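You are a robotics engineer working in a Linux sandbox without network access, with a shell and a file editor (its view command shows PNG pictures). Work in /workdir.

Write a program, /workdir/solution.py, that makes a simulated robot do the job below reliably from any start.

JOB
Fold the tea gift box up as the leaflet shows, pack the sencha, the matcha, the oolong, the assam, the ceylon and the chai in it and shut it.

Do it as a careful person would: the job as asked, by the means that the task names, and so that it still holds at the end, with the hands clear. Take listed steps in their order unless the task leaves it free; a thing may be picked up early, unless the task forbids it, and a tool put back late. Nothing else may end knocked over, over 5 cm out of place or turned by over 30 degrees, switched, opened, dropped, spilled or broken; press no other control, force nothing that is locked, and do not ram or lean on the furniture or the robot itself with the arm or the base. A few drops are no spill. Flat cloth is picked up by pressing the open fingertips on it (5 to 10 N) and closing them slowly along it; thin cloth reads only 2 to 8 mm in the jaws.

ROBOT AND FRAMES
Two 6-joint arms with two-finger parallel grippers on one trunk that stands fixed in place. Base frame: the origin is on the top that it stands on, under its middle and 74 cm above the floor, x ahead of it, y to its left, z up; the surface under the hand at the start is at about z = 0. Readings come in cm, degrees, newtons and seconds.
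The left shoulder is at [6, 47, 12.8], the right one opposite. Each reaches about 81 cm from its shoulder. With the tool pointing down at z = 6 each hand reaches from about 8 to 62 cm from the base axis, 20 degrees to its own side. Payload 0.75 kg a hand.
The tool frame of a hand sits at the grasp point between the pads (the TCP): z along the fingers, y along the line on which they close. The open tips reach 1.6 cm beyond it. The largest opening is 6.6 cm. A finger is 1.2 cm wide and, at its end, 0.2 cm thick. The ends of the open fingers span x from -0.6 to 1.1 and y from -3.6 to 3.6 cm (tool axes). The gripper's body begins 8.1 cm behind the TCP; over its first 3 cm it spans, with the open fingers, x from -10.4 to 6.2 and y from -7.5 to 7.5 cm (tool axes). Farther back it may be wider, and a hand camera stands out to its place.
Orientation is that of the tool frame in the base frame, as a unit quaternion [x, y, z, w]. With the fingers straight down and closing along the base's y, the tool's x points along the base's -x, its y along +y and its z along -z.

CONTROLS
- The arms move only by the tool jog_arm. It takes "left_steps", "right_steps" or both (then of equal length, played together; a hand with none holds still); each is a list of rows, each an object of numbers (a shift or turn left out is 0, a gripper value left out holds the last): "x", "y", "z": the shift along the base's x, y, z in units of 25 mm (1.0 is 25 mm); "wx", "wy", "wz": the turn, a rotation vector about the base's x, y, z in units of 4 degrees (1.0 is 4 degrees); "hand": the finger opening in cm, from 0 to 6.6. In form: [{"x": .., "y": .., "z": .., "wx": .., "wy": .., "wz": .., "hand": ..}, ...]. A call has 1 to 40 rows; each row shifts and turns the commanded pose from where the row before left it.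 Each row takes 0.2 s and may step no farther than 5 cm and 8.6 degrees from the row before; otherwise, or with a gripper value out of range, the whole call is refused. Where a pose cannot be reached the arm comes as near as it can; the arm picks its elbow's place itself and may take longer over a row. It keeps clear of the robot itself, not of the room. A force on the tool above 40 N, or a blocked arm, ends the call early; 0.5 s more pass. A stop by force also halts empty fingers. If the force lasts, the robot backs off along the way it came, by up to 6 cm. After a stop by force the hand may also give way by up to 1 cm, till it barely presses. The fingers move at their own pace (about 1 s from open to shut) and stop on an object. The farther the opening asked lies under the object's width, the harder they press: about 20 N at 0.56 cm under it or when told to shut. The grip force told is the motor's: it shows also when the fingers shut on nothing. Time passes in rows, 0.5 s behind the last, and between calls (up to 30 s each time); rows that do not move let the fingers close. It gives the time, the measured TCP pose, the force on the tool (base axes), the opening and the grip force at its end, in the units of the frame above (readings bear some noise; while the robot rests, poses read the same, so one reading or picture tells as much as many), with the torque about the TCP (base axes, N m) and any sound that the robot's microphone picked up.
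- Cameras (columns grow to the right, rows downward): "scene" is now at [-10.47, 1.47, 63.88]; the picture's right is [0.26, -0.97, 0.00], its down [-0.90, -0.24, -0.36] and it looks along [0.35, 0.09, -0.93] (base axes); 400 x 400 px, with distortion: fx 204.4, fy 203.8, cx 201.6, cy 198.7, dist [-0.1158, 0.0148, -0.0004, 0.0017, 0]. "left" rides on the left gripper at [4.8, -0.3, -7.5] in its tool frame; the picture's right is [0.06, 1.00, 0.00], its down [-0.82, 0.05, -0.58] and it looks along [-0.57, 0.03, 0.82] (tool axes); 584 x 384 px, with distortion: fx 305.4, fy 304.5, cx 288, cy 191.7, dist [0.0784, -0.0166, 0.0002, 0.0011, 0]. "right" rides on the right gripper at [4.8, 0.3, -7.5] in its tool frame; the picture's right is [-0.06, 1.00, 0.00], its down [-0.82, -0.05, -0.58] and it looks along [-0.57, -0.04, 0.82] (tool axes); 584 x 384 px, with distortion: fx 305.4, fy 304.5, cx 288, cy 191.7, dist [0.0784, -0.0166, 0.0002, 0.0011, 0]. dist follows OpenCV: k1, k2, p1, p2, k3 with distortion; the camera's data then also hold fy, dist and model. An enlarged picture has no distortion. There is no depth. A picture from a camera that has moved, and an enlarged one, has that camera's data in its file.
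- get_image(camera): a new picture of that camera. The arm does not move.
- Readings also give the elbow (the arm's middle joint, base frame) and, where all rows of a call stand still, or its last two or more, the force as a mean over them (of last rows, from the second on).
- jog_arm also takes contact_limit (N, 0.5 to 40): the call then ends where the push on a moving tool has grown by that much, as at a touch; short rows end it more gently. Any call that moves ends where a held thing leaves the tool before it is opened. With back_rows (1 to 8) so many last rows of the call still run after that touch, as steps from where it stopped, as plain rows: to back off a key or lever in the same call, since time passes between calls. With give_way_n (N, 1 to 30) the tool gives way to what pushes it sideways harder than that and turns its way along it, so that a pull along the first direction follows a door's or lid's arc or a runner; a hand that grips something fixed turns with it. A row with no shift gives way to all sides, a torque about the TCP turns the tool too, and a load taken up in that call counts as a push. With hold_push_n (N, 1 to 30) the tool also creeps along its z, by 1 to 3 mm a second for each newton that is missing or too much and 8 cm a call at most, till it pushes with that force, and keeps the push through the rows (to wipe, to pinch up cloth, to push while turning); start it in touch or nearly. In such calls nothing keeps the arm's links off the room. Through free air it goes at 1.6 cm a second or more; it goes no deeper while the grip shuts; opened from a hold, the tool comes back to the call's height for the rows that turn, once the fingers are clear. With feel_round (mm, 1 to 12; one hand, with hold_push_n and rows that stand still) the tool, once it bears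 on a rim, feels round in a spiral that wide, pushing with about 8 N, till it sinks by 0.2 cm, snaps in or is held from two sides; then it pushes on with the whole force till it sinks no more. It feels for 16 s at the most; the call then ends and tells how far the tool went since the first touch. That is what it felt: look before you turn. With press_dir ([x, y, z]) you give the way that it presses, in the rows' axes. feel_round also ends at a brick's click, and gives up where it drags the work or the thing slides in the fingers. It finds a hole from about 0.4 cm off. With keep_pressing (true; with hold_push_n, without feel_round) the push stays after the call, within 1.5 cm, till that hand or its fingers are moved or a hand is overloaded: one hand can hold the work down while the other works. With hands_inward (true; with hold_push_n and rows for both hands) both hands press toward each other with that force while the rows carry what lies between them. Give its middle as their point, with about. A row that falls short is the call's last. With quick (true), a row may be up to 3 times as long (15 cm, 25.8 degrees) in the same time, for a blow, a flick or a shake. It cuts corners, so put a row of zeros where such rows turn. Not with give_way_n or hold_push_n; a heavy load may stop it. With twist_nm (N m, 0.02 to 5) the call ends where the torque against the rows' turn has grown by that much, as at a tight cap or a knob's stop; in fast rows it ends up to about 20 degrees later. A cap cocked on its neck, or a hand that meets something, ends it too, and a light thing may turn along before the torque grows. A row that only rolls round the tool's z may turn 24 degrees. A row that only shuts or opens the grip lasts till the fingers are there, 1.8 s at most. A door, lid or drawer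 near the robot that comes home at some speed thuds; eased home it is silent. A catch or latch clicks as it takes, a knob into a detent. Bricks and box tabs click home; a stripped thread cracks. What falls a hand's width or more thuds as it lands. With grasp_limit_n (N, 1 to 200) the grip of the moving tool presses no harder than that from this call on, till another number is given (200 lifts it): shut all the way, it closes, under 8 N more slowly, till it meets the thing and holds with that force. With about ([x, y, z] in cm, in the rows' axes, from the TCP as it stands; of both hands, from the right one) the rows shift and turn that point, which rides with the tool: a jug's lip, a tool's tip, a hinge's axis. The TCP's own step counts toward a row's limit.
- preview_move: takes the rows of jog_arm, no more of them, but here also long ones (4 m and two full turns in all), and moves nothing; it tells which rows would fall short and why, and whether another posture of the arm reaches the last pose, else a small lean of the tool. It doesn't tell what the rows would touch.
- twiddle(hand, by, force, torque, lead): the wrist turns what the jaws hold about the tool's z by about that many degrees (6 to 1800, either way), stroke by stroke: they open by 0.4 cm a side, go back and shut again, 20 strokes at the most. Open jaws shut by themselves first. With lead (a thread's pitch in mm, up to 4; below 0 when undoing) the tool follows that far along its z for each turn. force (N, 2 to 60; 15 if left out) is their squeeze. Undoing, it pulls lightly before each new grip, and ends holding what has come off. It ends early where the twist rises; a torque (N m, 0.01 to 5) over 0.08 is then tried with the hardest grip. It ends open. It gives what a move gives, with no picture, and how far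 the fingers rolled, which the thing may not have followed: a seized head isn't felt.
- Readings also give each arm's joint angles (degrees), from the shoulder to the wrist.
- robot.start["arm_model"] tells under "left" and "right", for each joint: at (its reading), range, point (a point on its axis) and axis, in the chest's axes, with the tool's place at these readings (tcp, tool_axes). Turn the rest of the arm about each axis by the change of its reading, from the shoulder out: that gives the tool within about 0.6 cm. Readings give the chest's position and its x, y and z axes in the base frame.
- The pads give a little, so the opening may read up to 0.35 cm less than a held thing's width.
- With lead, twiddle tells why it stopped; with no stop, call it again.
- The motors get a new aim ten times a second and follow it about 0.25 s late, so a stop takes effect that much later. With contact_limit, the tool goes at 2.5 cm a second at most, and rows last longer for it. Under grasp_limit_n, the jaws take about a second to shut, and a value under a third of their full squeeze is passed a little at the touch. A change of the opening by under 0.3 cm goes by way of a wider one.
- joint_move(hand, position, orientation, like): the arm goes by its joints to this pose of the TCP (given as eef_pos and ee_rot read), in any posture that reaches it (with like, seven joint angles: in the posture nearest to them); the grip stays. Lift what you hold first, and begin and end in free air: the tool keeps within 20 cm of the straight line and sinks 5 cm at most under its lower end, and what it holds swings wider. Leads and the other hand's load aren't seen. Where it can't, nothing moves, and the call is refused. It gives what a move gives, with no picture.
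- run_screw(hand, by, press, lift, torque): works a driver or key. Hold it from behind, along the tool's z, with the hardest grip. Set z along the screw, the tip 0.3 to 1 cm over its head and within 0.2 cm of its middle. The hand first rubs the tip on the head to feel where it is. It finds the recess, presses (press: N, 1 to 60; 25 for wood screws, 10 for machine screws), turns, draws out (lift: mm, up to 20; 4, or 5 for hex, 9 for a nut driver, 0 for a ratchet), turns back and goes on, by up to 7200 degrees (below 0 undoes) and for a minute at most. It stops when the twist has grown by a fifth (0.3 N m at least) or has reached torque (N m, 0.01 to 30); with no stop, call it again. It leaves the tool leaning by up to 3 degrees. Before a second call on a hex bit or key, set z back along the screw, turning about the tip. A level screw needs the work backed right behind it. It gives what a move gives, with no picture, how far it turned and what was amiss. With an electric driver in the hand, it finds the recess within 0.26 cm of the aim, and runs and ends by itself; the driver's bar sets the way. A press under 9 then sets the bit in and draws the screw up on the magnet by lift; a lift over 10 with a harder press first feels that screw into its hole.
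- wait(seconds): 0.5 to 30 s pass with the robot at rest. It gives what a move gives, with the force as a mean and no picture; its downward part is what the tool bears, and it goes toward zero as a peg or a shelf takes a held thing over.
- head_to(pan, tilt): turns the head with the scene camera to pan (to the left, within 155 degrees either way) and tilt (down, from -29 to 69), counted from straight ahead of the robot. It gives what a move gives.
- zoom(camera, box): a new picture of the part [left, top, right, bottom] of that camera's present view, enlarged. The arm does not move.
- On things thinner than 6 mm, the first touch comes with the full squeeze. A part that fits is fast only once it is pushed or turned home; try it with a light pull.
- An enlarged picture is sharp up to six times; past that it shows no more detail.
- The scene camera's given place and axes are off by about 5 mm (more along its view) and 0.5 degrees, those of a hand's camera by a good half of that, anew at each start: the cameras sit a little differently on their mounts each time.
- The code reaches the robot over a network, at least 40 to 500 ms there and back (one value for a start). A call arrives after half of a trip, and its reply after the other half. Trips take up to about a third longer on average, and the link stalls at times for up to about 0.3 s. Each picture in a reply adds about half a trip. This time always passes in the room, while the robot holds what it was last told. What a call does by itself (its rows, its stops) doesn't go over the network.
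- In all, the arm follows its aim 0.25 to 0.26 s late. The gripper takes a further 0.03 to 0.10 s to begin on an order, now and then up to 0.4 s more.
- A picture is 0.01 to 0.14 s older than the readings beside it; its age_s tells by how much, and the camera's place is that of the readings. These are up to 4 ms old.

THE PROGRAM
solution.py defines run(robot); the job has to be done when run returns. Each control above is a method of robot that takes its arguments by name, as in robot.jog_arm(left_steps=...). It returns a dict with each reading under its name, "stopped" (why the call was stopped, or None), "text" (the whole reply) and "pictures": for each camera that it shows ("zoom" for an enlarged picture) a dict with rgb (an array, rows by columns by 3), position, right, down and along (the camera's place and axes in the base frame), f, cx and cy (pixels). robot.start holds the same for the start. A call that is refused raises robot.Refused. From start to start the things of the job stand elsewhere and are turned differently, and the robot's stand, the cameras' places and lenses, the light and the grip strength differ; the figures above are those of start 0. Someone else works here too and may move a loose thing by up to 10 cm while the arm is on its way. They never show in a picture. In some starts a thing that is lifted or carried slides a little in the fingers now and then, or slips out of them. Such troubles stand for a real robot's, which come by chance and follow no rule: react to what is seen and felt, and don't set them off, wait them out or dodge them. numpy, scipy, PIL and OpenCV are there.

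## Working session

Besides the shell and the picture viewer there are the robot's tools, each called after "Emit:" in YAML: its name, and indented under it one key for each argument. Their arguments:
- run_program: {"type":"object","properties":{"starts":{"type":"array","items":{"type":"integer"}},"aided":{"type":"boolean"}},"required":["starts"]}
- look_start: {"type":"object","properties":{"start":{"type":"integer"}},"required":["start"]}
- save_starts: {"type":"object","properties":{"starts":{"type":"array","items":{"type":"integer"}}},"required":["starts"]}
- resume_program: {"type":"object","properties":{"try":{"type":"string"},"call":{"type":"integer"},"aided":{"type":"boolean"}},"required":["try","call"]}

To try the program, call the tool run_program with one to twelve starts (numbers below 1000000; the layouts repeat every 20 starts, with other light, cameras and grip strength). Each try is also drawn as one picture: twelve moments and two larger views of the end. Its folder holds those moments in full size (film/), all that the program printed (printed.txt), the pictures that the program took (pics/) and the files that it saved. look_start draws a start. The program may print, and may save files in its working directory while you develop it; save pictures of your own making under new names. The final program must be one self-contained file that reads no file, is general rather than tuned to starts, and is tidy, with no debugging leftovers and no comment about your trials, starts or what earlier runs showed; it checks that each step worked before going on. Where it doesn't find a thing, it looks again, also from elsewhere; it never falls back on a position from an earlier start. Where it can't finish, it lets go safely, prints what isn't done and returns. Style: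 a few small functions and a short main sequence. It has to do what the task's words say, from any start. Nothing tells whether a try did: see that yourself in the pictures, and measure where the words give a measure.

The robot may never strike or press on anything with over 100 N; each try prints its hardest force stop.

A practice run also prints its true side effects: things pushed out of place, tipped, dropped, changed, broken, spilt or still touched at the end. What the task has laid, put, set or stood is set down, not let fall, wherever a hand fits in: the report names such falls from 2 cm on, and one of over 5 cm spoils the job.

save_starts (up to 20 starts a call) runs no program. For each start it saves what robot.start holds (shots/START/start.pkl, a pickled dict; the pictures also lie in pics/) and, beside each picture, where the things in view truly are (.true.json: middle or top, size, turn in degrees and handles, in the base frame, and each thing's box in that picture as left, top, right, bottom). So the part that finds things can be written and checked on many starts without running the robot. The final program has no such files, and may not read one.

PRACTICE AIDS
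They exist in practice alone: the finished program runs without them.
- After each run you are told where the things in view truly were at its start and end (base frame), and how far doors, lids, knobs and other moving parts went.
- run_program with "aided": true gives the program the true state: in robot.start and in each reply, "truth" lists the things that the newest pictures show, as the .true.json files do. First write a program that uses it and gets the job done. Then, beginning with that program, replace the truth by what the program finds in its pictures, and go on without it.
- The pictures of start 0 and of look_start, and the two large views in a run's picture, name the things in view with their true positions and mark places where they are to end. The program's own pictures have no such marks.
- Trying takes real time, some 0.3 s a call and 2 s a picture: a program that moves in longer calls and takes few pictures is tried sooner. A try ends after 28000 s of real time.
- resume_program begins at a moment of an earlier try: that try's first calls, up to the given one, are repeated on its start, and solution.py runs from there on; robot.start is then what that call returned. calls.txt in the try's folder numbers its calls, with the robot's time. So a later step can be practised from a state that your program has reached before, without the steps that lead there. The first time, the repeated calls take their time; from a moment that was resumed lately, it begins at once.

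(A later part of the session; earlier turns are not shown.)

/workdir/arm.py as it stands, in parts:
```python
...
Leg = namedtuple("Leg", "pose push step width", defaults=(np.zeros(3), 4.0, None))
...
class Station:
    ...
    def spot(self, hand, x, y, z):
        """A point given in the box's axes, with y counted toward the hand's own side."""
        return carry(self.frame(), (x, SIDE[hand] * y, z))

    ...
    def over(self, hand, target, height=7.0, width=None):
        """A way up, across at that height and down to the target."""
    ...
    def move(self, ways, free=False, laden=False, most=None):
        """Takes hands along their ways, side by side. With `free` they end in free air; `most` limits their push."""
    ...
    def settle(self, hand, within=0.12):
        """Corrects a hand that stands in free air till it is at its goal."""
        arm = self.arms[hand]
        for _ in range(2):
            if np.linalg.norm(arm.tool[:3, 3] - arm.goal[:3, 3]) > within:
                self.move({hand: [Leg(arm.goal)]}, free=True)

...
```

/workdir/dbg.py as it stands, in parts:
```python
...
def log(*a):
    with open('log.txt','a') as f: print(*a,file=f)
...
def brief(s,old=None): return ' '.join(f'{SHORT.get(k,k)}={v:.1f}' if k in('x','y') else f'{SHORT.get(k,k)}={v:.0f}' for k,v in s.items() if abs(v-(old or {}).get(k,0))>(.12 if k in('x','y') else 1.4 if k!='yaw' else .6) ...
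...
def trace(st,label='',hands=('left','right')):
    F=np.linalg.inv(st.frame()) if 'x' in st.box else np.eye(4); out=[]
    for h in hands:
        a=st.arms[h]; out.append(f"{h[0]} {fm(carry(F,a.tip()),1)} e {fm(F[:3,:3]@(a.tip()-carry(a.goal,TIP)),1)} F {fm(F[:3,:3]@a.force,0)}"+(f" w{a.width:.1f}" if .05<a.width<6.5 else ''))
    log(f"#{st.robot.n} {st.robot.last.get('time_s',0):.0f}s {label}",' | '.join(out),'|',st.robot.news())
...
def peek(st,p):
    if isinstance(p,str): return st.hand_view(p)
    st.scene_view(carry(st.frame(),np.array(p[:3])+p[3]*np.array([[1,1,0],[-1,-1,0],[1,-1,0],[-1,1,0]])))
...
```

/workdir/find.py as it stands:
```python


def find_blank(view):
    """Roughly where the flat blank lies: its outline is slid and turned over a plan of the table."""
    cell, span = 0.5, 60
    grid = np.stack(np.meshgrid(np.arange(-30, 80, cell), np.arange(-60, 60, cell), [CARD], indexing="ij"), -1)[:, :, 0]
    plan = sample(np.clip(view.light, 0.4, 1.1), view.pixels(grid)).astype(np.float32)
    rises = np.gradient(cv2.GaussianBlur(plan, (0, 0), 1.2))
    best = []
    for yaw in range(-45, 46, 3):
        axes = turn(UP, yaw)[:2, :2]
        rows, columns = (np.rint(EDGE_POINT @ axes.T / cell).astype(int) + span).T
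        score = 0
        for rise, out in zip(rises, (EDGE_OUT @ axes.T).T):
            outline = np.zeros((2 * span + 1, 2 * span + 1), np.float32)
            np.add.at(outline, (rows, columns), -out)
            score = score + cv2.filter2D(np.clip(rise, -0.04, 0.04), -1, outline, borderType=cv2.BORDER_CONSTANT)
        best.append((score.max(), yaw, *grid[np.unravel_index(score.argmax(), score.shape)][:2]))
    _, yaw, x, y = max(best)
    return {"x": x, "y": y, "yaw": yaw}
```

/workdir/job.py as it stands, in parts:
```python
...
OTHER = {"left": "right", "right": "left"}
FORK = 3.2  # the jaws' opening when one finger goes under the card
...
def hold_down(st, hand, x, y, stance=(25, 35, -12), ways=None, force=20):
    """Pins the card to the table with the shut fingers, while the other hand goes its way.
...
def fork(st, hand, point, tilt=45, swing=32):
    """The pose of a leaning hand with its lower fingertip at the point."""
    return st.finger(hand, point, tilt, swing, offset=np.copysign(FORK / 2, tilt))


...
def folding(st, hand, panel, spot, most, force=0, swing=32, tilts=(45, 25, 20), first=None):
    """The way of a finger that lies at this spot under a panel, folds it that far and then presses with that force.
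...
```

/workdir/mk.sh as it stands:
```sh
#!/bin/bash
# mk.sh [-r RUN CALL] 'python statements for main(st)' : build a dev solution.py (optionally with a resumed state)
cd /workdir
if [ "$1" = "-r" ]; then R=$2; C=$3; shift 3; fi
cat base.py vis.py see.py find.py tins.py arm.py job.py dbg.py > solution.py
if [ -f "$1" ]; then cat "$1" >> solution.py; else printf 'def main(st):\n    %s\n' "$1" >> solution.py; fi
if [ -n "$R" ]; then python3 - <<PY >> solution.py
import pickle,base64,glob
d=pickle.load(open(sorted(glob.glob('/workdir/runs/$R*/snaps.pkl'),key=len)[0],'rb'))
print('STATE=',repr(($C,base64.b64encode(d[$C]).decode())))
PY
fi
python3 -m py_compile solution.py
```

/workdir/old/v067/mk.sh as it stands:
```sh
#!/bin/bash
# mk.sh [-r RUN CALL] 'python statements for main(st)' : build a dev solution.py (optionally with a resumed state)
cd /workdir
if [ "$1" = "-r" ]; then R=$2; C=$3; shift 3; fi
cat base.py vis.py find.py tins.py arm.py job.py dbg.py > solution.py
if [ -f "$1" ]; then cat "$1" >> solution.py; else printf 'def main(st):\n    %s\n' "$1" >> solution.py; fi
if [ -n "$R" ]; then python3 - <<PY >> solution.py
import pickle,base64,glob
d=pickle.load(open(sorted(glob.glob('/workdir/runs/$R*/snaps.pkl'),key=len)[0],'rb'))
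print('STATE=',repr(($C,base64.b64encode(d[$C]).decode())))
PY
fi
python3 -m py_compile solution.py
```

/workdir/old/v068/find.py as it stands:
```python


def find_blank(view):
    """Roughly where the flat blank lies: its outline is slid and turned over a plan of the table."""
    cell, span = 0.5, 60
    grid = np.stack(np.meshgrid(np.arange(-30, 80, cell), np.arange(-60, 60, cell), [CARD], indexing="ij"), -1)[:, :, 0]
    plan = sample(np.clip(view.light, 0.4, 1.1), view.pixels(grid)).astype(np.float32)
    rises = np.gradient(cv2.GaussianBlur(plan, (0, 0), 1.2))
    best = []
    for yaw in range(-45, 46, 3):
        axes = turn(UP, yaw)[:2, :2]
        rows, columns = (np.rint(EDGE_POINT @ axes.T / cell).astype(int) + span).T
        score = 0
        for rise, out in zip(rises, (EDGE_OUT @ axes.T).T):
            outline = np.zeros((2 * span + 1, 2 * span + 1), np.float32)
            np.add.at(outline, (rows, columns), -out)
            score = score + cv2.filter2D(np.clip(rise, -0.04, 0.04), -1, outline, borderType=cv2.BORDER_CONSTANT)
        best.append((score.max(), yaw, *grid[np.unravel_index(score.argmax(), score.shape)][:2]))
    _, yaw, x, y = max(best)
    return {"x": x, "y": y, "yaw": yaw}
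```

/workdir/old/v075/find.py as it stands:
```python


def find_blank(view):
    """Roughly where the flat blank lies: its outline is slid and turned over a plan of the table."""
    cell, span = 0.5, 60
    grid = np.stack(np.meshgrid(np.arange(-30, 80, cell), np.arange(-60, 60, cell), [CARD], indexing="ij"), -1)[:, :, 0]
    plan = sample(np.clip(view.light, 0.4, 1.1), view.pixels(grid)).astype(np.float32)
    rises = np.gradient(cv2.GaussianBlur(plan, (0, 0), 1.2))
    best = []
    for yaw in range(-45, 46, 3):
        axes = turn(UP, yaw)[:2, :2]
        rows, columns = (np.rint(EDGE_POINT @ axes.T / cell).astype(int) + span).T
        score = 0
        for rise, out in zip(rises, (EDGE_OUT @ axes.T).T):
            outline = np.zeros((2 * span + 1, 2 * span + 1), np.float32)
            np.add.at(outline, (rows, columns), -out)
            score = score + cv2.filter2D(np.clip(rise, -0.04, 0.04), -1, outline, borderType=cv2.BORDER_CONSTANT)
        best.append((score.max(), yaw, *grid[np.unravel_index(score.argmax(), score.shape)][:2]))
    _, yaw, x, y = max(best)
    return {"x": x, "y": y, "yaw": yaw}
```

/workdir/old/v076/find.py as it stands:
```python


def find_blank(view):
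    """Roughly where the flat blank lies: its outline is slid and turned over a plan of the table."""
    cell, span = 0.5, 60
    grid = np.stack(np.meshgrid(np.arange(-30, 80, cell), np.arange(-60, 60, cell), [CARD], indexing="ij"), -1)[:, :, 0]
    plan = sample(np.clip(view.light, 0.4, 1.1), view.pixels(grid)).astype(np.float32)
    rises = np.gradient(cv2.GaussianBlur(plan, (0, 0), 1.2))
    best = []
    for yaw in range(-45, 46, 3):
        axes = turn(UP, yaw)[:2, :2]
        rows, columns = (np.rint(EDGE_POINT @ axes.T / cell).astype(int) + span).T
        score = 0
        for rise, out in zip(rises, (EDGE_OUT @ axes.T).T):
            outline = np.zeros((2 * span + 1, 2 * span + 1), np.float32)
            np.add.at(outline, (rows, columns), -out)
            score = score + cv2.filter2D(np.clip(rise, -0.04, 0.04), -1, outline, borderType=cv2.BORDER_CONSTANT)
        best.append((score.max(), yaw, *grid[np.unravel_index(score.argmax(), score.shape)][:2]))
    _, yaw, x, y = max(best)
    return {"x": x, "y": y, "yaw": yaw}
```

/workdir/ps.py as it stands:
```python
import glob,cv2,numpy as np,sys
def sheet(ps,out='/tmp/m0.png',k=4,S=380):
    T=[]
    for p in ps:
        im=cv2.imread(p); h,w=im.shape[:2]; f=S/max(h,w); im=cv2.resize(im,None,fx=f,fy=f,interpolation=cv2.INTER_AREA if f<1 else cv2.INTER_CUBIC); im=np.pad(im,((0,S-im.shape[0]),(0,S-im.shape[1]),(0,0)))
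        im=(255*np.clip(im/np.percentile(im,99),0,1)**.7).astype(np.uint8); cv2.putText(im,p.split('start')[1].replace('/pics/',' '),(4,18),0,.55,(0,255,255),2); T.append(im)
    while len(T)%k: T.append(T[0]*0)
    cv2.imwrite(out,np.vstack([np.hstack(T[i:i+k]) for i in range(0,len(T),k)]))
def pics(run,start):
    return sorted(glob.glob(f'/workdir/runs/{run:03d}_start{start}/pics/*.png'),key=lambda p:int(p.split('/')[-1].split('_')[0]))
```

View /workdir/runs/086_start146/film.png

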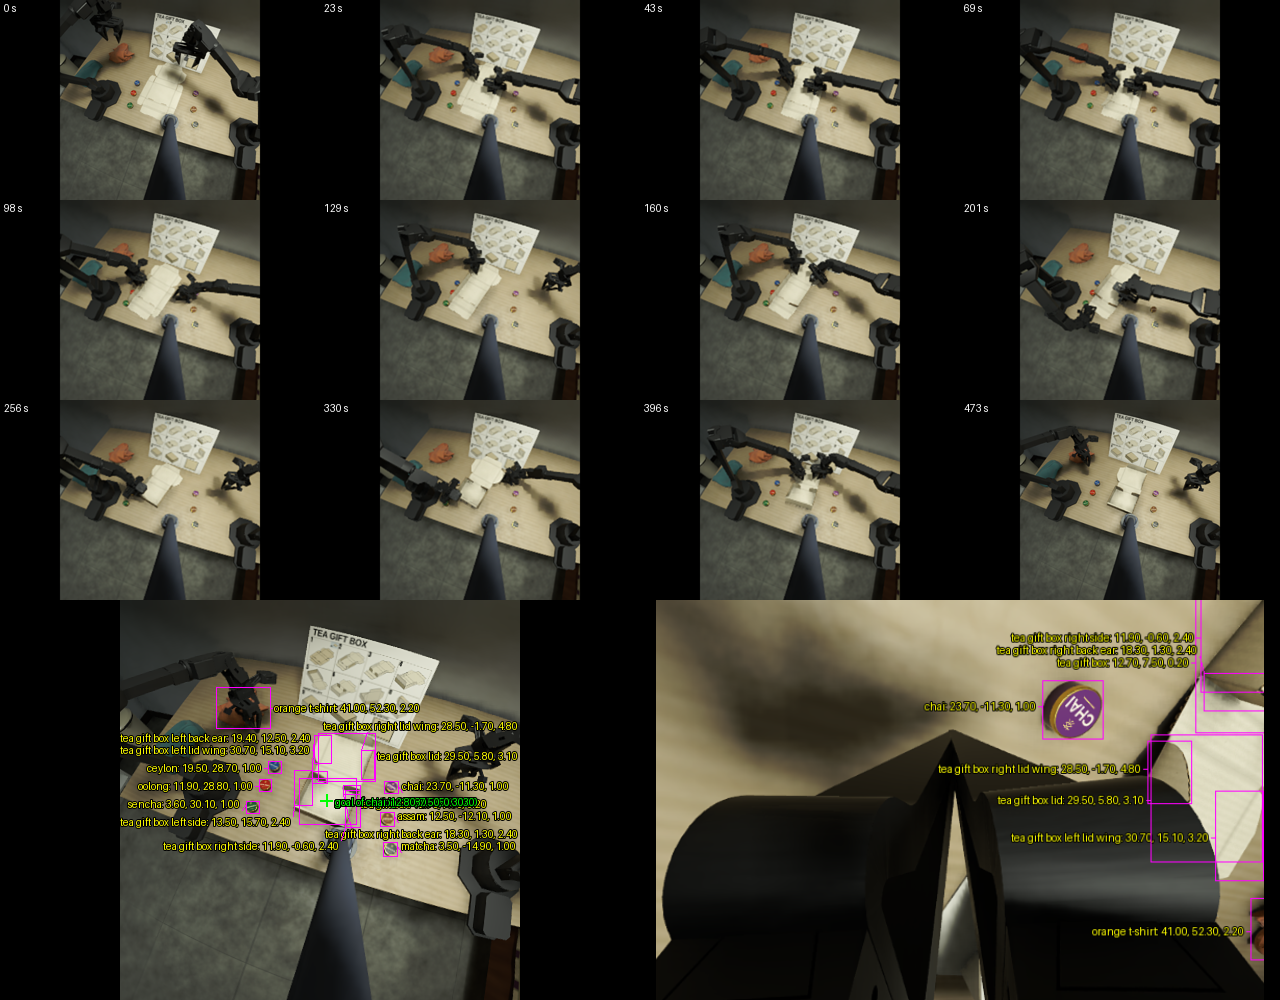

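```bash
cd /workdir && for d in runs/086_start*/ runs/083_start*/ runs/077_start*/; do echo -n "${d:5:12} "; awk '/== raise_front/{f++} /== roll_front/{f=9} f==1' $d/log.txt | grep -E '^#' | grep -A1 -E ' l -6\.[0-9],[0-9.]*,[45]\.[0-9] .*w0' | sed -e 's/^#[0-9]* [0-9]*s *//' | sed -e '2s/.*|//' | head -2| tr '\n' ';' | tr -s ' '; echo; done | cut -c1-150
```

```text
086_start142 
086_start143 
086_start144 
086_start145 
086_start146 
086_start147 
086_start148 
086_start149 
086_start150 l -6.8,0.9,4.9 e 0.0,0.1,0.1 F 1,-5,2 w0.2 | inner=2 rim=3 front=83; inner=31 rim=1 RS=71 LFE=81;
086_start151 l -6.9,0.5,4.9 e -0.1,-0.3,0.2 F 2,-8,0 w0.2 | inner=1 rim=4; rim=37 RS=75 front=44;
086_start152 
086_start153 
083_start112 l -6.9,0.9,4.7 e -0.1,0.1,-0.0 F 2,-6,0 w0.2 | inner=1 front=83; rim=36 RS=74 front=44;
083_start122 
083_start123 
083_start124 
083_start125 
083_start126 
083_start127 
083_start128 l -6.9,0.9,4.8 e -0.1,0.1,0.0 F 1,-6,2 w0.2 | inner=2 front=82; rim=36 RS=73 LFE=80;
083_start129 
083_start130 l -6.9,0.8,4.6 e -0.1,-0.0,-0.1 F 1,-5,0 w0.2 | inner=1; rim=37 front=44;
083_start132 
083_start133 
077_start112 
077_start113 
077_start114 
077_start115 
077_start116 l -6.9,0.7,4.9 e -0.1,-0.1,0.1 F 2,-4,-1 w0.2 | inner=2; rim=36 RS=76 front=41;
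077_start117 
077_start118 
077_start119 
077_start120 
077_start121 
077_start131 
077_start135 
```

```bash
cd /workdir && awk '/== fold_wing right/{f=1} /== pack_tin/{f=0} f' runs/086_start148/log.txt | cut -c1-170; grep -E 'cal left' runs/086_start150/log.txt; sed -n '/== fold_side left/,/== seesaw/p' runs/086_start150/log.txt | cut -c1-150 | head -5; grep -n "^def \|^[A-Z_]* = " see.py vis.py base.py; sed -n 1,40p vis.py
```

```text
== fold_wing right #152
#153 381s  r 16.4,-12.2,1.5 e 0.2,-0.4,-0.1 F 1,1,3 w3.2 | 
#154 382s  r 16.1,-12.0,1.4 e -0.1,-0.2,-0.2 F 2,1,2 w3.2 | 
#155 382s  r 16.1,-12.0,1.5 e -0.1,-0.1,-0.2 F 0,1,1 w3.2 | 
#156 384s  r 16.3,-9.4,1.8 e 0.1,0.0,0.1 F -3,-6,2 w3.2 | 
#157 387s  l 12.8,3.1,0.5 e -0.2,-0.2,0.2 F -0,0,15 | x=12.9 RW=12 lid=6
#158 388s  l 12.8,3.1,0.5 e -0.2,-0.2,0.2 F -0,-1,18 | 
#159 391s  r 16.9,-6.8,3.0 e 0.9,-0.8,-0.4 F -4,-12,-2 w3.3 | x=13.1 y=8.3 yaw=-2 RW=75 lid=1
#160 396s  r 16.7,-3.9,1.1 e 0.7,-0.3,-0.3 F 2,1,6 w3.2 | yaw=-1 RW=169
#161 398s  r 17.5,-6.0,5.4 e 0.2,-0.3,-0.5 F 3,6,-1 w3.2 | RW=95
#162 400s  l 9.1,25.7,12.5 e -0.1,0.3,0.5 F 4,-3,1 | r 14.1,-32.9,12.8 e 0.6,-0.5,0.8 F 4,5,0 w3.2 | x=12.8 back=16
#163 look  | off x=0.2 | unseen 
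== fold_wing left #163
#164 404s  l 16.1,11.8,1.7 e -0.1,-0.1,0.1 F 1,-0,2 w3.2 | 
#165 405s  l 16.5,9.3,1.7 e 0.3,-0.1,0.1 F -4,3,2 w3.2 | yaw=-2 lid=-0
#166 409s  r 12.9,-3.2,0.4 e -0.1,0.1,0.1 F 2,3,14 | x=13.0 LW=12 lid=4
#167 410s  r 12.9,-3.3,0.3 e -0.1,0.0,0.0 F 0,0,17 | 
#168 413s  l 16.7,6.5,3.4 e 0.7,0.4,-0.1 F -4,8,2 w3.2 | yaw=-4 LW=78 lid=0
#169 418s  l 16.5,3.9,1.2 e 0.5,0.2,-0.2 F 2,-1,8 w3.2 | LW=168
#170 419s  l 17.5,5.8,5.6 e 0.2,0.0,-0.3 F 0,-0,-5 w3.2 | LW=94
#171 422s  l 10.7,25.5,12.2 e -0.0,0.4,0.2 F 2,-1,-1 w3.2 | r 11.6,-33.1,13.0 e 0.4,-0.3,1.0 F 4,4,0 | x=12.7 y=8.1
#172 look  | off x=0.2 back=-2 | unseen 
#173 425s  l 9.6,26.0,12.3 e 0.3,0.2,0.3 F -4,1,-1 w3.2 | r 13.7,-32.2,13.0 e 0.7,-0.1,1.0 F 4,3,2 | 
#174 look  | off x=0.2 | unseen 
#175 survey  se(-11.0,20.2) ma(-7.9,-20.3) oo(-3.4,20.4) as(2.9,-20.0) ce(4.7,22.0) ch(9.7,-23.4)
#4 cal left shift -0.6,-0.9,-0.6,-1.5,0.4,-1.2 stray -0.0,-0.0,-0.0,-0.1,0.0,-0.0
#7 cal left shift -0.2,-0.4,0.2,-0.5,0.4,-0.3 stray -0.0,-0.1,0.0,-0.3,0.0,-0.1
#10 cal left shift 0.1,-0.0,0.0,-0.5,-0.1,0.5 stray 0.0,-0.0,0.0,-0.3,0.0,0.2
#14 cal left shift -0.1,0.3,-0.1,0.4,-0.1,-0.3 stray -0.1,0.0,-0.0,0.0,0.0,-0.1
#21 cal left shift -0.0,-0.0,-0.0,-0.1,0.1,-0.1 stray -0.0,0.0,-0.0,-0.0,0.1,-0.1
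#28 cal left shift -0.0,0.0,0.0,-0.0,-0.1,0.1 stray -0.0,0.0,-0.0,-0.1,-0.0,-0.0
#41 cal left shift -0.0,-0.0,0.0,-0.1,0.1,0.1 stray -0.0,-0.0,-0.0,-0.1,0.1,0.0
#48 cal left shift -0.1,0.0,-0.0,0.4,-0.1,-0.2 stray -0.1,0.0,-0.0,0.1,-0.0,-0.1
== fold_side left #56
#56 129s   | 
#57 look  | off  | unseen 
#58 135s  l 0.4,12.4,3.1 e 0.0,0.2,-0.0 F 1,-0,2 w3.2 | 
#59 136s  l 0.4,12.3,3.0 e 0.0,0.2,-0.2 F 0,1,3 w3.2 | 
see.py:5:CUT_TONE = -0.53  # a cut through the card is darker and browner than the table
see.py:6:FACE_TONES = (-0.25, 0, 0.2, 0.6, 1), (-0.28, -0.06, 0.1, 0.3, 0.4)  # a face's tone by how far it turns to the light
see.py:7:LIGHT = (0.25, 0, 1)
see.py:8:STEPS = {"x": 0.12, "y": 0.12, "yaw": 0.5, "back": 1, "lid": 1}
see.py:11:def card_faces():
see.py:27:FACE_START = np.cumsum([0, *map(len, FACE_CORNERS)])
see.py:31:def box_corners(state):
see.py:36:def far_to_near(frames, corners, eye):
see.py:48:def sketch(view, state):
see.py:63:def edges_of(tones, blur):
see.py:70:def place_box(view, state, reach):
see.py:83:def fit_folds(view, expected, panels):
vis.py:3:CARD = 0.3
vis.py:6:def mirrored(half):
vis.py:11:def box_panels():
vis.py:41:PANELS = box_panels()
vis.py:42:NAMES = list(PANELS)
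vis.py:43:SLOTS = [[(-6.13, s * 2.6), (-6.13, s * 6.2), (-5.68, s * 6.2), (-5.68, s * 2.6)] for s in (1, -1)]
vis.py:46:def panel_frames(state):
vis.py:57:def inside(outline, xy):
vis.py:66:def on_card(xy):
vis.py:71:def cut_edges(gap=0.35):
vis.py:123:def sample(image, pixels):
vis.py:127:def visible_edges(state, eye):
vis.py:146:def edge_pixels(view, state, place, which, level):
vis.py:158:def edge_strength(view, at, normal, reach):
vis.py:167:def fit_box(view, state, loose, spread=None, pivot=None):
base.py:13:SIDE = {"left": 1, "right": -1}
base.py:14:UP = np.array([0.0, 0.0, 1.0])
base.py:19:def unit(v):
base.py:23:def turn(axis, degrees):
base.py:27:def pose(position, axes=np.eye(3)):
base.py:33:def turn_about(point, axis, degrees):
base.py:38:def carry(frame, points):
base.py:42:def nudge(six, pivot):
base.py:48:def between(start, end):
# ---------------------------------------------------------------- the box

CARD = 0.3


def mirrored(half):
    """The whole outline of a panel from its left half."""
    return half + [(x, -y) for x, y in half[::-1]]


def box_panels():
    """name: (parent, point on the crease, its axis, outline in the flat blank).

    Box axes: x toward the lid, y to the left. The outline's closing edge is the crease."""
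    fore, aft = (0, 1, 0), (0, -1, 0)
    panels = {
        "floor": (None, (0, 0), fore, mirrored([(-6.65, 8.15), (6.65, 8.15)])),
        "front": ("floor", (-6.65, 0), fore, mirrored([(-6.65, 8.15), (-11.15, 8.15)])),
        "rim": ("front", (-11.15, 0), fore, mirrored([(-11.15, 7.75), (-11.8, 7.75)])),
        "inner": ("rim", (-11.8, 0), fore, mirrored(
            [(-11.8, 7.75), (-15.95, 7.45), (-15.95, 6.15), (-16.25, 5.95), (-16.25, 2.8), (-15.95, 2.6)])),
        "back": ("floor", (6.65, 0), aft, mirrored([(6.65, 8.07), (11.15, 8.07)])),
        "lid": ("back", (11.15, 0), aft, mirrored([(11.15, 7.7), (23.4, 7.7)])),
        "flap": ("lid", (23.4, 0), aft, mirrored([(23.4, 7.1), (27.0, 6.0)])),
    }
    pairs = {
        "side": ("floor", (0, 8.15), None, [(-6.3, 8.15), (-6.3, 12.5), (6.3, 12.5), (6.3, 8.15)]),
        "front ear": ("side", (-6.3, 0), fore,
                      [(-6.3, 8.35), (-12.05, 8.35), (-12.05, 11.3), (-10.1, 12.35), (-6.3, 12.35)]),
        "back ear": ("side", (6.3, 0), aft, [(6.3, 8.35), (11.45, 8.35), (11.45, 11.35), (9.6, 12.35), (6.3, 12.35)]),
        "wing": ("lid", (0, 7.7), None, [(11.65, 7.7), (11.9, 8.45), (12.4, 9.2), (13.3, 10.0), (14.45, 10.7),
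                                         (15.75, 11.3), (21.25, 11.3), (22.6, 7.7)]),
    }
    for hand, s in SIDE.items():
        for name, (parent, (x, y), axis, outline) in pairs.items():
            parent = f"{hand} side" if parent == "side" else parent
            panels[f"{hand} {name}"] = (parent, (x, s * y), axis or (s, 0, 0), [(u, s * v) for u, v in outline])
    return panels
```

```bash
cd /workdir && for d in runs/086_start*/ runs/083_start*/ runs/077_start*/ runs/075_start*/; do echo -n "${d:5:12} "; awk '/== raise_front/{f++} /== roll_front/{f=9} f==1' $d/log.txt | grep -E '^#' | grep -A1 -E 's  l .*w0\.[0-9] \| ' | grep -v ' r ' | sed -e 's/^#[0-9]* [0-9]*s *//' | sed -e '2s/.*|//' -e 's/[LR]S=[0-9]*//g' -e 's/[LR]FE=[0-9]*//g' | head -2| tr '\n' ';' | tr -s ' '; echo; done | cut -c1-130
```

```text
086_start142 l -7.0,0.8,4.9 e -0.2,-0.0,0.1 F 2,-6,1 w0.2 | inner=2; yaw=-13 rim=36 ;
086_start143 l -7.1,0.8,4.8 e -0.3,0.0,0.1 F 1,-6,0 w0.2 | inner=1; rim=38 front=42;
086_start144 l -7.0,0.7,4.8 e -0.1,-0.1,0.0 F 3,-6,1 w0.2 | inner=1; rim=39 front=40;
086_start145 l -7.0,0.8,4.7 e -0.2,-0.0,-0.1 F 2,-6,-0 w0.2 | inner=1; rim=38 front=42;
086_start146 l -7.0,0.8,4.8 e -0.2,-0.0,0.0 F 2,-8,1 w0.2 | inner=2 front=81; rim=37 front=41;
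086_start147 l -7.0,0.6,4.9 e -0.2,-0.2,0.1 F 1,-6,0 w0.2 | inner=2 front=81 back=0; rim=34 front=43;
086_start148 l -7.1,0.7,4.6 e -0.2,-0.1,-0.1 F 1,-7,-0 w0.2 | inner=1 front=82; y=15.2 rim=40 front=40;
086_start149 l -7.0,0.6,4.9 e -0.2,-0.2,0.1 F 1,-6,1 w0.2 | inner=2 front=81; rim=36 front=41;
086_start150 l -6.8,0.9,4.9 e 0.0,0.1,0.1 F 1,-5,2 w0.2 | inner=2 rim=3 front=83; inner=31 rim=1 ;
086_start151 l -6.9,0.5,4.9 e -0.1,-0.3,0.2 F 2,-8,0 w0.2 | inner=1 rim=4; rim=37 front=44;
086_start152 l -7.0,0.8,4.8 e -0.2,-0.0,0.1 F 3,-5,-0 w0.2 | inner=2; yaw=-16 rim=37 front=41;
086_start153 l -7.1,0.7,4.7 e -0.3,-0.1,-0.0 F 1,-5,0 w0.2 | inner=1; rim=38 front=41;
083_start112 l -6.9,0.9,4.7 e -0.1,0.1,-0.0 F 2,-6,0 w0.2 | inner=1 front=83; rim=36 front=44;
083_start122 l -7.0,0.7,4.7 e -0.2,-0.1,-0.1 F 1,-6,0 w0.2 | inner=1; rim=37 ;
083_start123 l -7.0,0.8,4.7 e -0.2,0.0,-0.1 F 1,-5,0 w0.2 | inner=1 front=82; yaw=-16 rim=38 front=42;
083_start124 l -7.0,0.7,4.7 e -0.2,-0.1,-0.0 F 2,-6,-1 w0.2 | inner=1; rim=37 front=41;
083_start125 
083_start126 l -7.0,0.8,4.7 e -0.2,-0.0,0.0 F 2,-7,-0 w0.2 | inner=1 front=81; rim=38 front=41;
083_start127 l -7.0,0.7,4.7 e -0.2,-0.1,-0.1 F 2,-7,-0 w0.2 | inner=1 front=82; x=13.5 back=-0 rim=37 front=42;
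083_start128 l -6.9,0.9,4.8 e -0.1,0.1,0.0 F 1,-6,2 w0.2 | inner=2 front=82; rim=36 ;
083_start129 l -7.0,0.7,4.8 e -0.2,-0.1,0.0 F 2,-7,-0 w0.2 | inner=2; yaw=-16 rim=35 ;
083_start130 l -6.9,0.8,4.6 e -0.1,-0.0,-0.1 F 1,-5,0 w0.2 | inner=1; rim=37 front=44;
083_start132 l -7.2,0.8,4.8 e -0.4,0.0,0.0 F 3,-6,0 w0.2 | inner=2; rim=38 front=40;
083_start133 l -7.0,0.6,4.9 e -0.1,-0.2,0.2 F 3,-6,0 w0.2 | inner=0 rim=4; rim=36 front=45;
077_start112 l -7.0,0.8,4.7 e -0.2,-0.0,-0.0 F 1,-4,1 w0.2 | rim=6 front=80 back=0; inner=2 rim=37 front=41;
077_start113 l -7.0,0.8,4.9 e -0.2,-0.0,0.1 F 1,-6,0 w0.2 | inner=1 rim=4; rim=36 front=43;
077_start114 l -7.0,0.8,4.7 e -0.2,-0.0,-0.1 F 2,-5,0 w0.2 | inner=2 rim=8; rim=38 ;
077_start115 l -7.1,0.8,4.7 e -0.3,0.0,-0.0 F 1,-7,0 w0.2 | front=77; inner=7 rim=28 ;
077_start116 l -6.9,0.7,4.9 e -0.1,-0.1,0.1 F 2,-4,-1 w0.2 | inner=2; rim=36 front=41;
077_start117 l -7.0,0.7,4.8 e -0.2,-0.1,0.0 F 3,-8,-0 w0.2 | inner=2; rim=37 front=42;
077_start118 l -7.0,0.7,4.7 e -0.2,-0.1,-0.1 F 2,-5,1 w0.2 | inner=1; yaw=-15 rim=37 front=41;
077_start119 l -7.0,0.7,4.8 e -0.2,-0.1,0.0 F 1,-7,0 w0.2 | inner=2; yaw=-15 rim=37 front=40;
077_start120 l -7.0,0.7,4.8 e -0.2,-0.1,0.0 F 2,-6,2 w0.2 | inner=1; rim=37 ;
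077_start121 l -7.0,0.8,4.7 e -0.2,-0.0,-0.1 F 1,-7,0 w0.2 | inner=2 rim=7 front=80; rim=38 front=40;
077_start131 l -7.1,0.6,4.8 e -0.3,-0.2,0.1 F 2,-6,1 w0.2 | inner=0 rim=3; rim=37 front=44;
077_start135 l -7.1,0.8,4.7 e -0.3,0.0,0.0 F 1,-6,-0 w0.2 | inner=2; rim=36 front=41;
075_start20/ l -7.0,0.7,4.7 e -0.2,-0.1,-0.1 F 2,-5,-1 w0.2 | inner=2; rim=37 front=41;
075_start21/ l -6.9,0.7,4.8 e -0.1,-0.1,0.1 F 1,-5,-0 w0.2 | inner=1; yaw=-16 rim=37 front=40;
075_start22/ l -7.0,0.6,4.9 e -0.2,-0.2,0.1 F 2,-7,0 w0.2 | inner=1; rim=38 front=42;
075_start23/ l -7.0,0.5,4.9 e -0.2,-0.3,0.1 F 2,-6,0 w0.2 | inner=1; rim=37 front=42;
075_start24/ l -7.0,0.5,4.8 e -0.2,-0.3,0.0 F 3,-9,1 w0.2 | inner=2 rim=7; yaw=-15 rim=35 front=42;
075_start25/ l -7.0,0.7,4.8 e -0.2,-0.1,0.1 F 0,-4,1 w0.2 | inner=-0 rim=3 front=85; inner=1 rim=37 ;
075_start26/ l -7.0,0.7,4.7 e -0.2,-0.1,-0.1 F 2,-6,-0 w0.2 | inner=2 rim=8 front=79; back=-0 rim=38 front=40;
075_start28/ l -7.0,0.6,4.8 e -0.1,-0.2,0.0 F 3,-6,-0 w0.2 | inner=2 rim=8; y=16.3 rim=38 front=40;
075_start32/ l -6.9,0.7,4.7 e -0.1,-0.1,0.0 F 1,-5,0 w0.2 | inner=2; rim=37 ;
075_start33/ 
075_start35/ l -7.0,0.7,4.7 e -0.1,-0.1,-0.0 F 1,-5,2 w0.2 | inner=1; rim=37 front=42;
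075_start38/ l -7.1,0.7,4.9 e -0.3,-0.1,0.1 F 1,-4,3 w0.2 | inner=2 rim=9 front=77; rim=39 front=38;
```

```bash
cd /workdir && cat > e3.py <<'EOF'
def main(st):
    hand="left"; wing="left wing"; P=(17,9,1,6)
    def see(l): peek(st,P); peek(st,'left'); trace(st,l); log('   true',brief(st.robot.true))
    log('   true',brief(st.robot.true)); log('   est',brief(st.box))
    outside, under = (fork(st, hand, st.spot(hand, 16.8, y, 0.5)) for y in (12.8, 10.4))
    st.move({hand: st.over(hand, outside, width=FORK)}, free=True)
    st.settle(hand, 0.2); see('outside')
    st.move({hand: [Leg(under, step=0.8)]}); see('under')
    hold_down(st, OTHER[hand], 13, 3.3, (27, 5, 28)); see('pinned')
    st.box["back"] = 0
    way = folding(st, hand, wing, (16.8, 10.35), 174, 5)
    for k in range(0,8,2):
        st.move({hand: way[k:k+2]}); see(f'k{k}')
EOF
./mk.sh -r 086_start146 157 e3.py
```

```text
(no output)
```

Emit:
resume_program:
  try: "086_start146"
  call: 157
  aided: true

```text
start 146: the program ran to its end; ended at 419 s after 24 calls; force stops 0; side effects: tea box lid is still touched; picture: runs/087_start146/film.png
truly, at the start (base frame, cm): tea gift box middle [16.9, 10.7, 0.2], turned -95.0 degrees; sencha middle [3.0, 26.8, 1.0], turned -63.0 degrees; tea gift box inside top [17.1, 10.7, 0.3], turned -95.0 degrees; matcha middle [3.5, -14.9, 1.0], turned -103.0 degrees; oolong middle [11.7, 28.1, 1.0], turned -81.0 degrees; assam middle [12.5, -12.1, 1.0], turned -74.0 degrees; ceylon middle [19.5, 28.7, 1.0], turned -100.0 degrees; chai middle [23.7, -11.3, 1.0], turned -108.0 degrees; tea gift box right back ear middle [24.8, -0.4, 0.2], turned to 0.0 degrees (shut 90.0, open 0.0); tea gift box right lid wing middle [33.6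, -0.2, 0.2], turned to 0.0 degrees (shut 90.0, open 0.0); tea gift box back wall middle [25.8, 9.9, 0.2], turned to 0.0 degrees (shut 90.0, open 0.0); tea gift box lid middle [34.2, 9.2, 0.2], turned to 0.0 degrees (shut 90.0, open 0.0); tea gift box right side middle [16.0, 0.3, 0.2], turned to -0.0 degrees (shut 90.0, open 0.0); tea gift box lid flap middle [42.1, 8.5, 0.2], turned to -0.1 degrees (shut 90.0, open 0.0); box leaflet middle [52.9, 7.5, 13.4], turned -95.0 degrees; tea gift box left lid wing middle [35.3, 18.5, 0.2], turned to 0.0 degrees (shut 90.0, open 0.0)
truly, at the end (base frame, cm): tea gift box middle [14.0, 9.2, 2.0], turned -92.0 degrees; sencha middle [3.6, 30.1, 1.0], turned -57.0 degrees; tea gift box inside top [14.2, 9.2, 2.1], turned -92.0 degrees; matcha middle [3.5, -14.9, 1.0], turned -103.0 degrees; oolong middle [11.9, 28.8, 1.0], turned -82.0 degrees; assam middle [12.5, -12.1, 1.0], turned -74.0 degrees; ceylon middle [19.5, 28.7, 1.0], turned -100.0 degrees; chai middle [23.7, -11.3, 1.0], turned -108.0 degrees; tea gift box left lid wing middle [31.7, 17.9, 0.2], turned to 0.2 degrees (shut 90.0, open 0.0); tea gift box lid middle [31.0, 8.5, 0.1], turned to 0.1 degrees (shut 90.0, open 0.0); tea gift box right lid wing middle [31.0, 0.9, 1.8], turned to 92.4 degrees (shut 90.0, open 0.0); tea gift box back wall middle [22.6, 8.8, 0.2], turned to 16.0 degrees (shut 90.0, open 0.0); tea gift box right back ear middle [20.3, 3.3, 2.5], turned to 92.2 degrees (shut 90.0, open 0.0); tea gift box left back ear middle [20.8, 14.6, 2.5], turned to 92.9 degrees (shut 90.0, open 0.0); tea gift box lid flap middle [37.9, 8.2, 1.8], turned to 64.5 degrees (shut 90.0, open 0.0); tea gift box right side middle [14.3, 1.0, 4.2], turned to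 89.4 degrees (shut 90.0, open 0.0)
truly, parts that move: tea gift box right back ear turns from 90 (shut) to 0 (open) degrees: 0 at the start, -15 to 94.1 on the way, 92.2 at the end; tea gift box right lid wing turns from 90 (shut) to 0 (open) degrees: 0 at the start, 0 to 164.9 on the way, 92.4 at the end; tea gift box back wall turns from 90 (shut) to 0 (open) degrees: 0 at the start, -2.1 to 38.8 on the way, 16 at the end; tea gift box lid turns from 90 (shut) to 0 (open) degrees: 0 at the start, -0.4 to 9.1 on the way, 0.1 at the end; tea gift box right side turns from 90 (shut) to 0 (open) degrees: -0 at the start, -0 to 141.6 on the way, 89.4 at the end; tea gift box lid flap turns from 90 (shut) to 0 (open) degrees: -0.1 at the start, -0.1 to 115.9 on the way, 64.5 at the end; tea gift box left lid wing turns from 90 (shut) to 0 (open) degrees: 0 at the start, 0 to 12.1 on the way, 0.2 at the end; tea gift box left side turns from 90 (shut) to 0 (open) degrees: -0 at the start, -0 to 145.5 on the way, 88.9 at the end
```

```bash
cd /workdir; cat runs/087_start146/log.txt | cut -c1-200; python3 -c "
from ps import *
p=pics(87,146); print(len(p)); sheet(p[-14:][:12],k=4,S=400)"
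```

```text
   true front=89 rim=85 inner=94 back=15 flap=65 LS=89 LFE=90 LBE=93 RS=89 RFE=90 RBE=92 RW=92 x=13.9 y=9.4 yaw=-1
   est x=13.5 y=9.2 yaw=-1 front=90 rim=90 inner=90 back=15 flap=67 LS=90 LFE=90 LBE=93 RS=90 RFE=90 RBE=91 RW=93
#158 403s  l 16.3,11.6,1.5 e 0.1,-0.3,-0.1 F 2,-0,2 w3.2 | x=13.9 y=9.4 yaw=-1 LBE=93 flap=64 back=15 LS=89 RW=92 RBE=92
#159 404s  l 16.2,11.6,1.4 e -0.0,-0.2,-0.2 F 1,-1,1 w3.2 | 
#160 405s  l 16.0,11.8,1.3 e -0.2,-0.0,-0.4 F 3,-1,-0 w3.2 | 
#162 405s outside l 16.0,11.8,1.3 e -0.2,-0.0,-0.4 F 3,-1,-0 w3.2 | r 11.3,-33.1,12.8 e 0.4,-0.1,0.8 F 3,3,0 w3.2 | 
   true front=89 rim=85 inner=94 back=15 flap=64 LS=89 LFE=90 LBE=93 RS=89 RFE=90 RBE=92 RW=92 x=13.9 y=9.4 yaw=-1
#163 407s  l 16.5,9.5,1.9 e 0.3,0.1,0.3 F -3,2,2 w3.2 | 
#165 407s under l 16.5,9.5,1.9 e 0.3,0.1,0.3 F -3,2,2 w3.2 | r 11.2,-33.2,12.7 e 0.4,-0.1,0.7 F 2,3,-1 w3.2 | 
   true front=89 rim=85 inner=94 back=15 flap=64 LS=89 LFE=90 LBE=93 RS=89 RFE=90 RBE=92 RW=92 x=13.9 y=9.4 yaw=-1
#166 411s  r 13.0,-3.4,0.4 e -0.0,-0.1,0.1 F 0,3,11 | y=9.2 yaw=-2 LW=9 lid=2 RS=89
#167 412s  r 12.9,-3.4,0.3 e -0.1,-0.1,0.0 F 2,5,16 | LW=12
#169 412s pinned l 16.6,9.5,1.8 e 0.4,0.0,0.2 F -2,1,-1 w3.2 | r 12.9,-3.4,0.3 e -0.1,-0.1,0.0 F 2,5,16 | 
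   true front=89 rim=85 inner=94 back=16 lid=2 flap=64 LS=89 LFE=90 LBE=93 LW=12 RS=89 RFE=90 RBE=92 RW=92 x=14.0 y=9.2 yaw=-2
#170 414s  l 16.3,9.8,1.8 e 0.1,0.4,-0.1 F 0,2,-6 w3.2 | LW=8 lid=0
#172 414s k0 l 16.3,9.8,1.8 e 0.1,0.4,-0.1 F 0,2,-6 w3.2 | r 12.9,-3.4,0.3 e -0.1,-0.1,-0.0 F 2,5,17 | LW=0
   true front=89 rim=85 inner=94 back=16 flap=64 LS=89 LFE=90 LBE=93 RS=89 RFE=90 RBE=92 RW=92 x=14.0 y=9.2 yaw=-2
#173 415s  l 16.3,9.2,2.9 e 0.1,0.1,0.2 F -0,-1,-5 w3.2 | 
#175 415s k2 l 16.3,9.2,2.9 e 0.1,0.1,0.2 F -0,-1,-5 w3.2 | r 12.9,-3.4,0.3 e -0.1,-0.1,-0.0 F 3,5,17 | 
   true front=89 rim=85 inner=94 back=16 flap=64 LS=89 LFE=90 LBE=93 RS=89 RFE=90 RBE=92 RW=92 x=14.0 y=9.2 yaw=-2
#176 417s  l 16.4,8.6,3.4 e 0.2,0.3,0.1 F 1,-0,-4 w3.2 | 
#178 417s k4 l 16.4,8.6,3.4 e 0.2,0.3,0.1 F 1,-0,-4 w3.2 | r 12.9,-3.4,0.3 e -0.1,-0.1,-0.0 F 3,6,18 | 
   true front=89 rim=85 inner=94 back=16 flap=64 LS=89 LFE=90 LBE=93 RS=89 RFE=90 RBE=92 RW=92 x=14.0 y=9.2 yaw=-2
#179 419s  l 16.2,7.8,3.6 e 0.1,0.3,0.1 F 0,-1,-4 w3.2 | 
#181 419s k6 l 16.2,7.8,3.6 e 0.1,0.3,0.1 F 0,-1,-4 w3.2 | r 12.9,-3.4,0.3 e -0.1,-0.1,-0.0 F 3,7,18 | 
   true front=89 rim=85 inner=94 back=16 flap=64 LS=89 LFE=90 LBE=93 RS=89 RFE=90 RBE=92 RW=92 x=14.0 y=9.2 yaw=-2
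DONE
15
```

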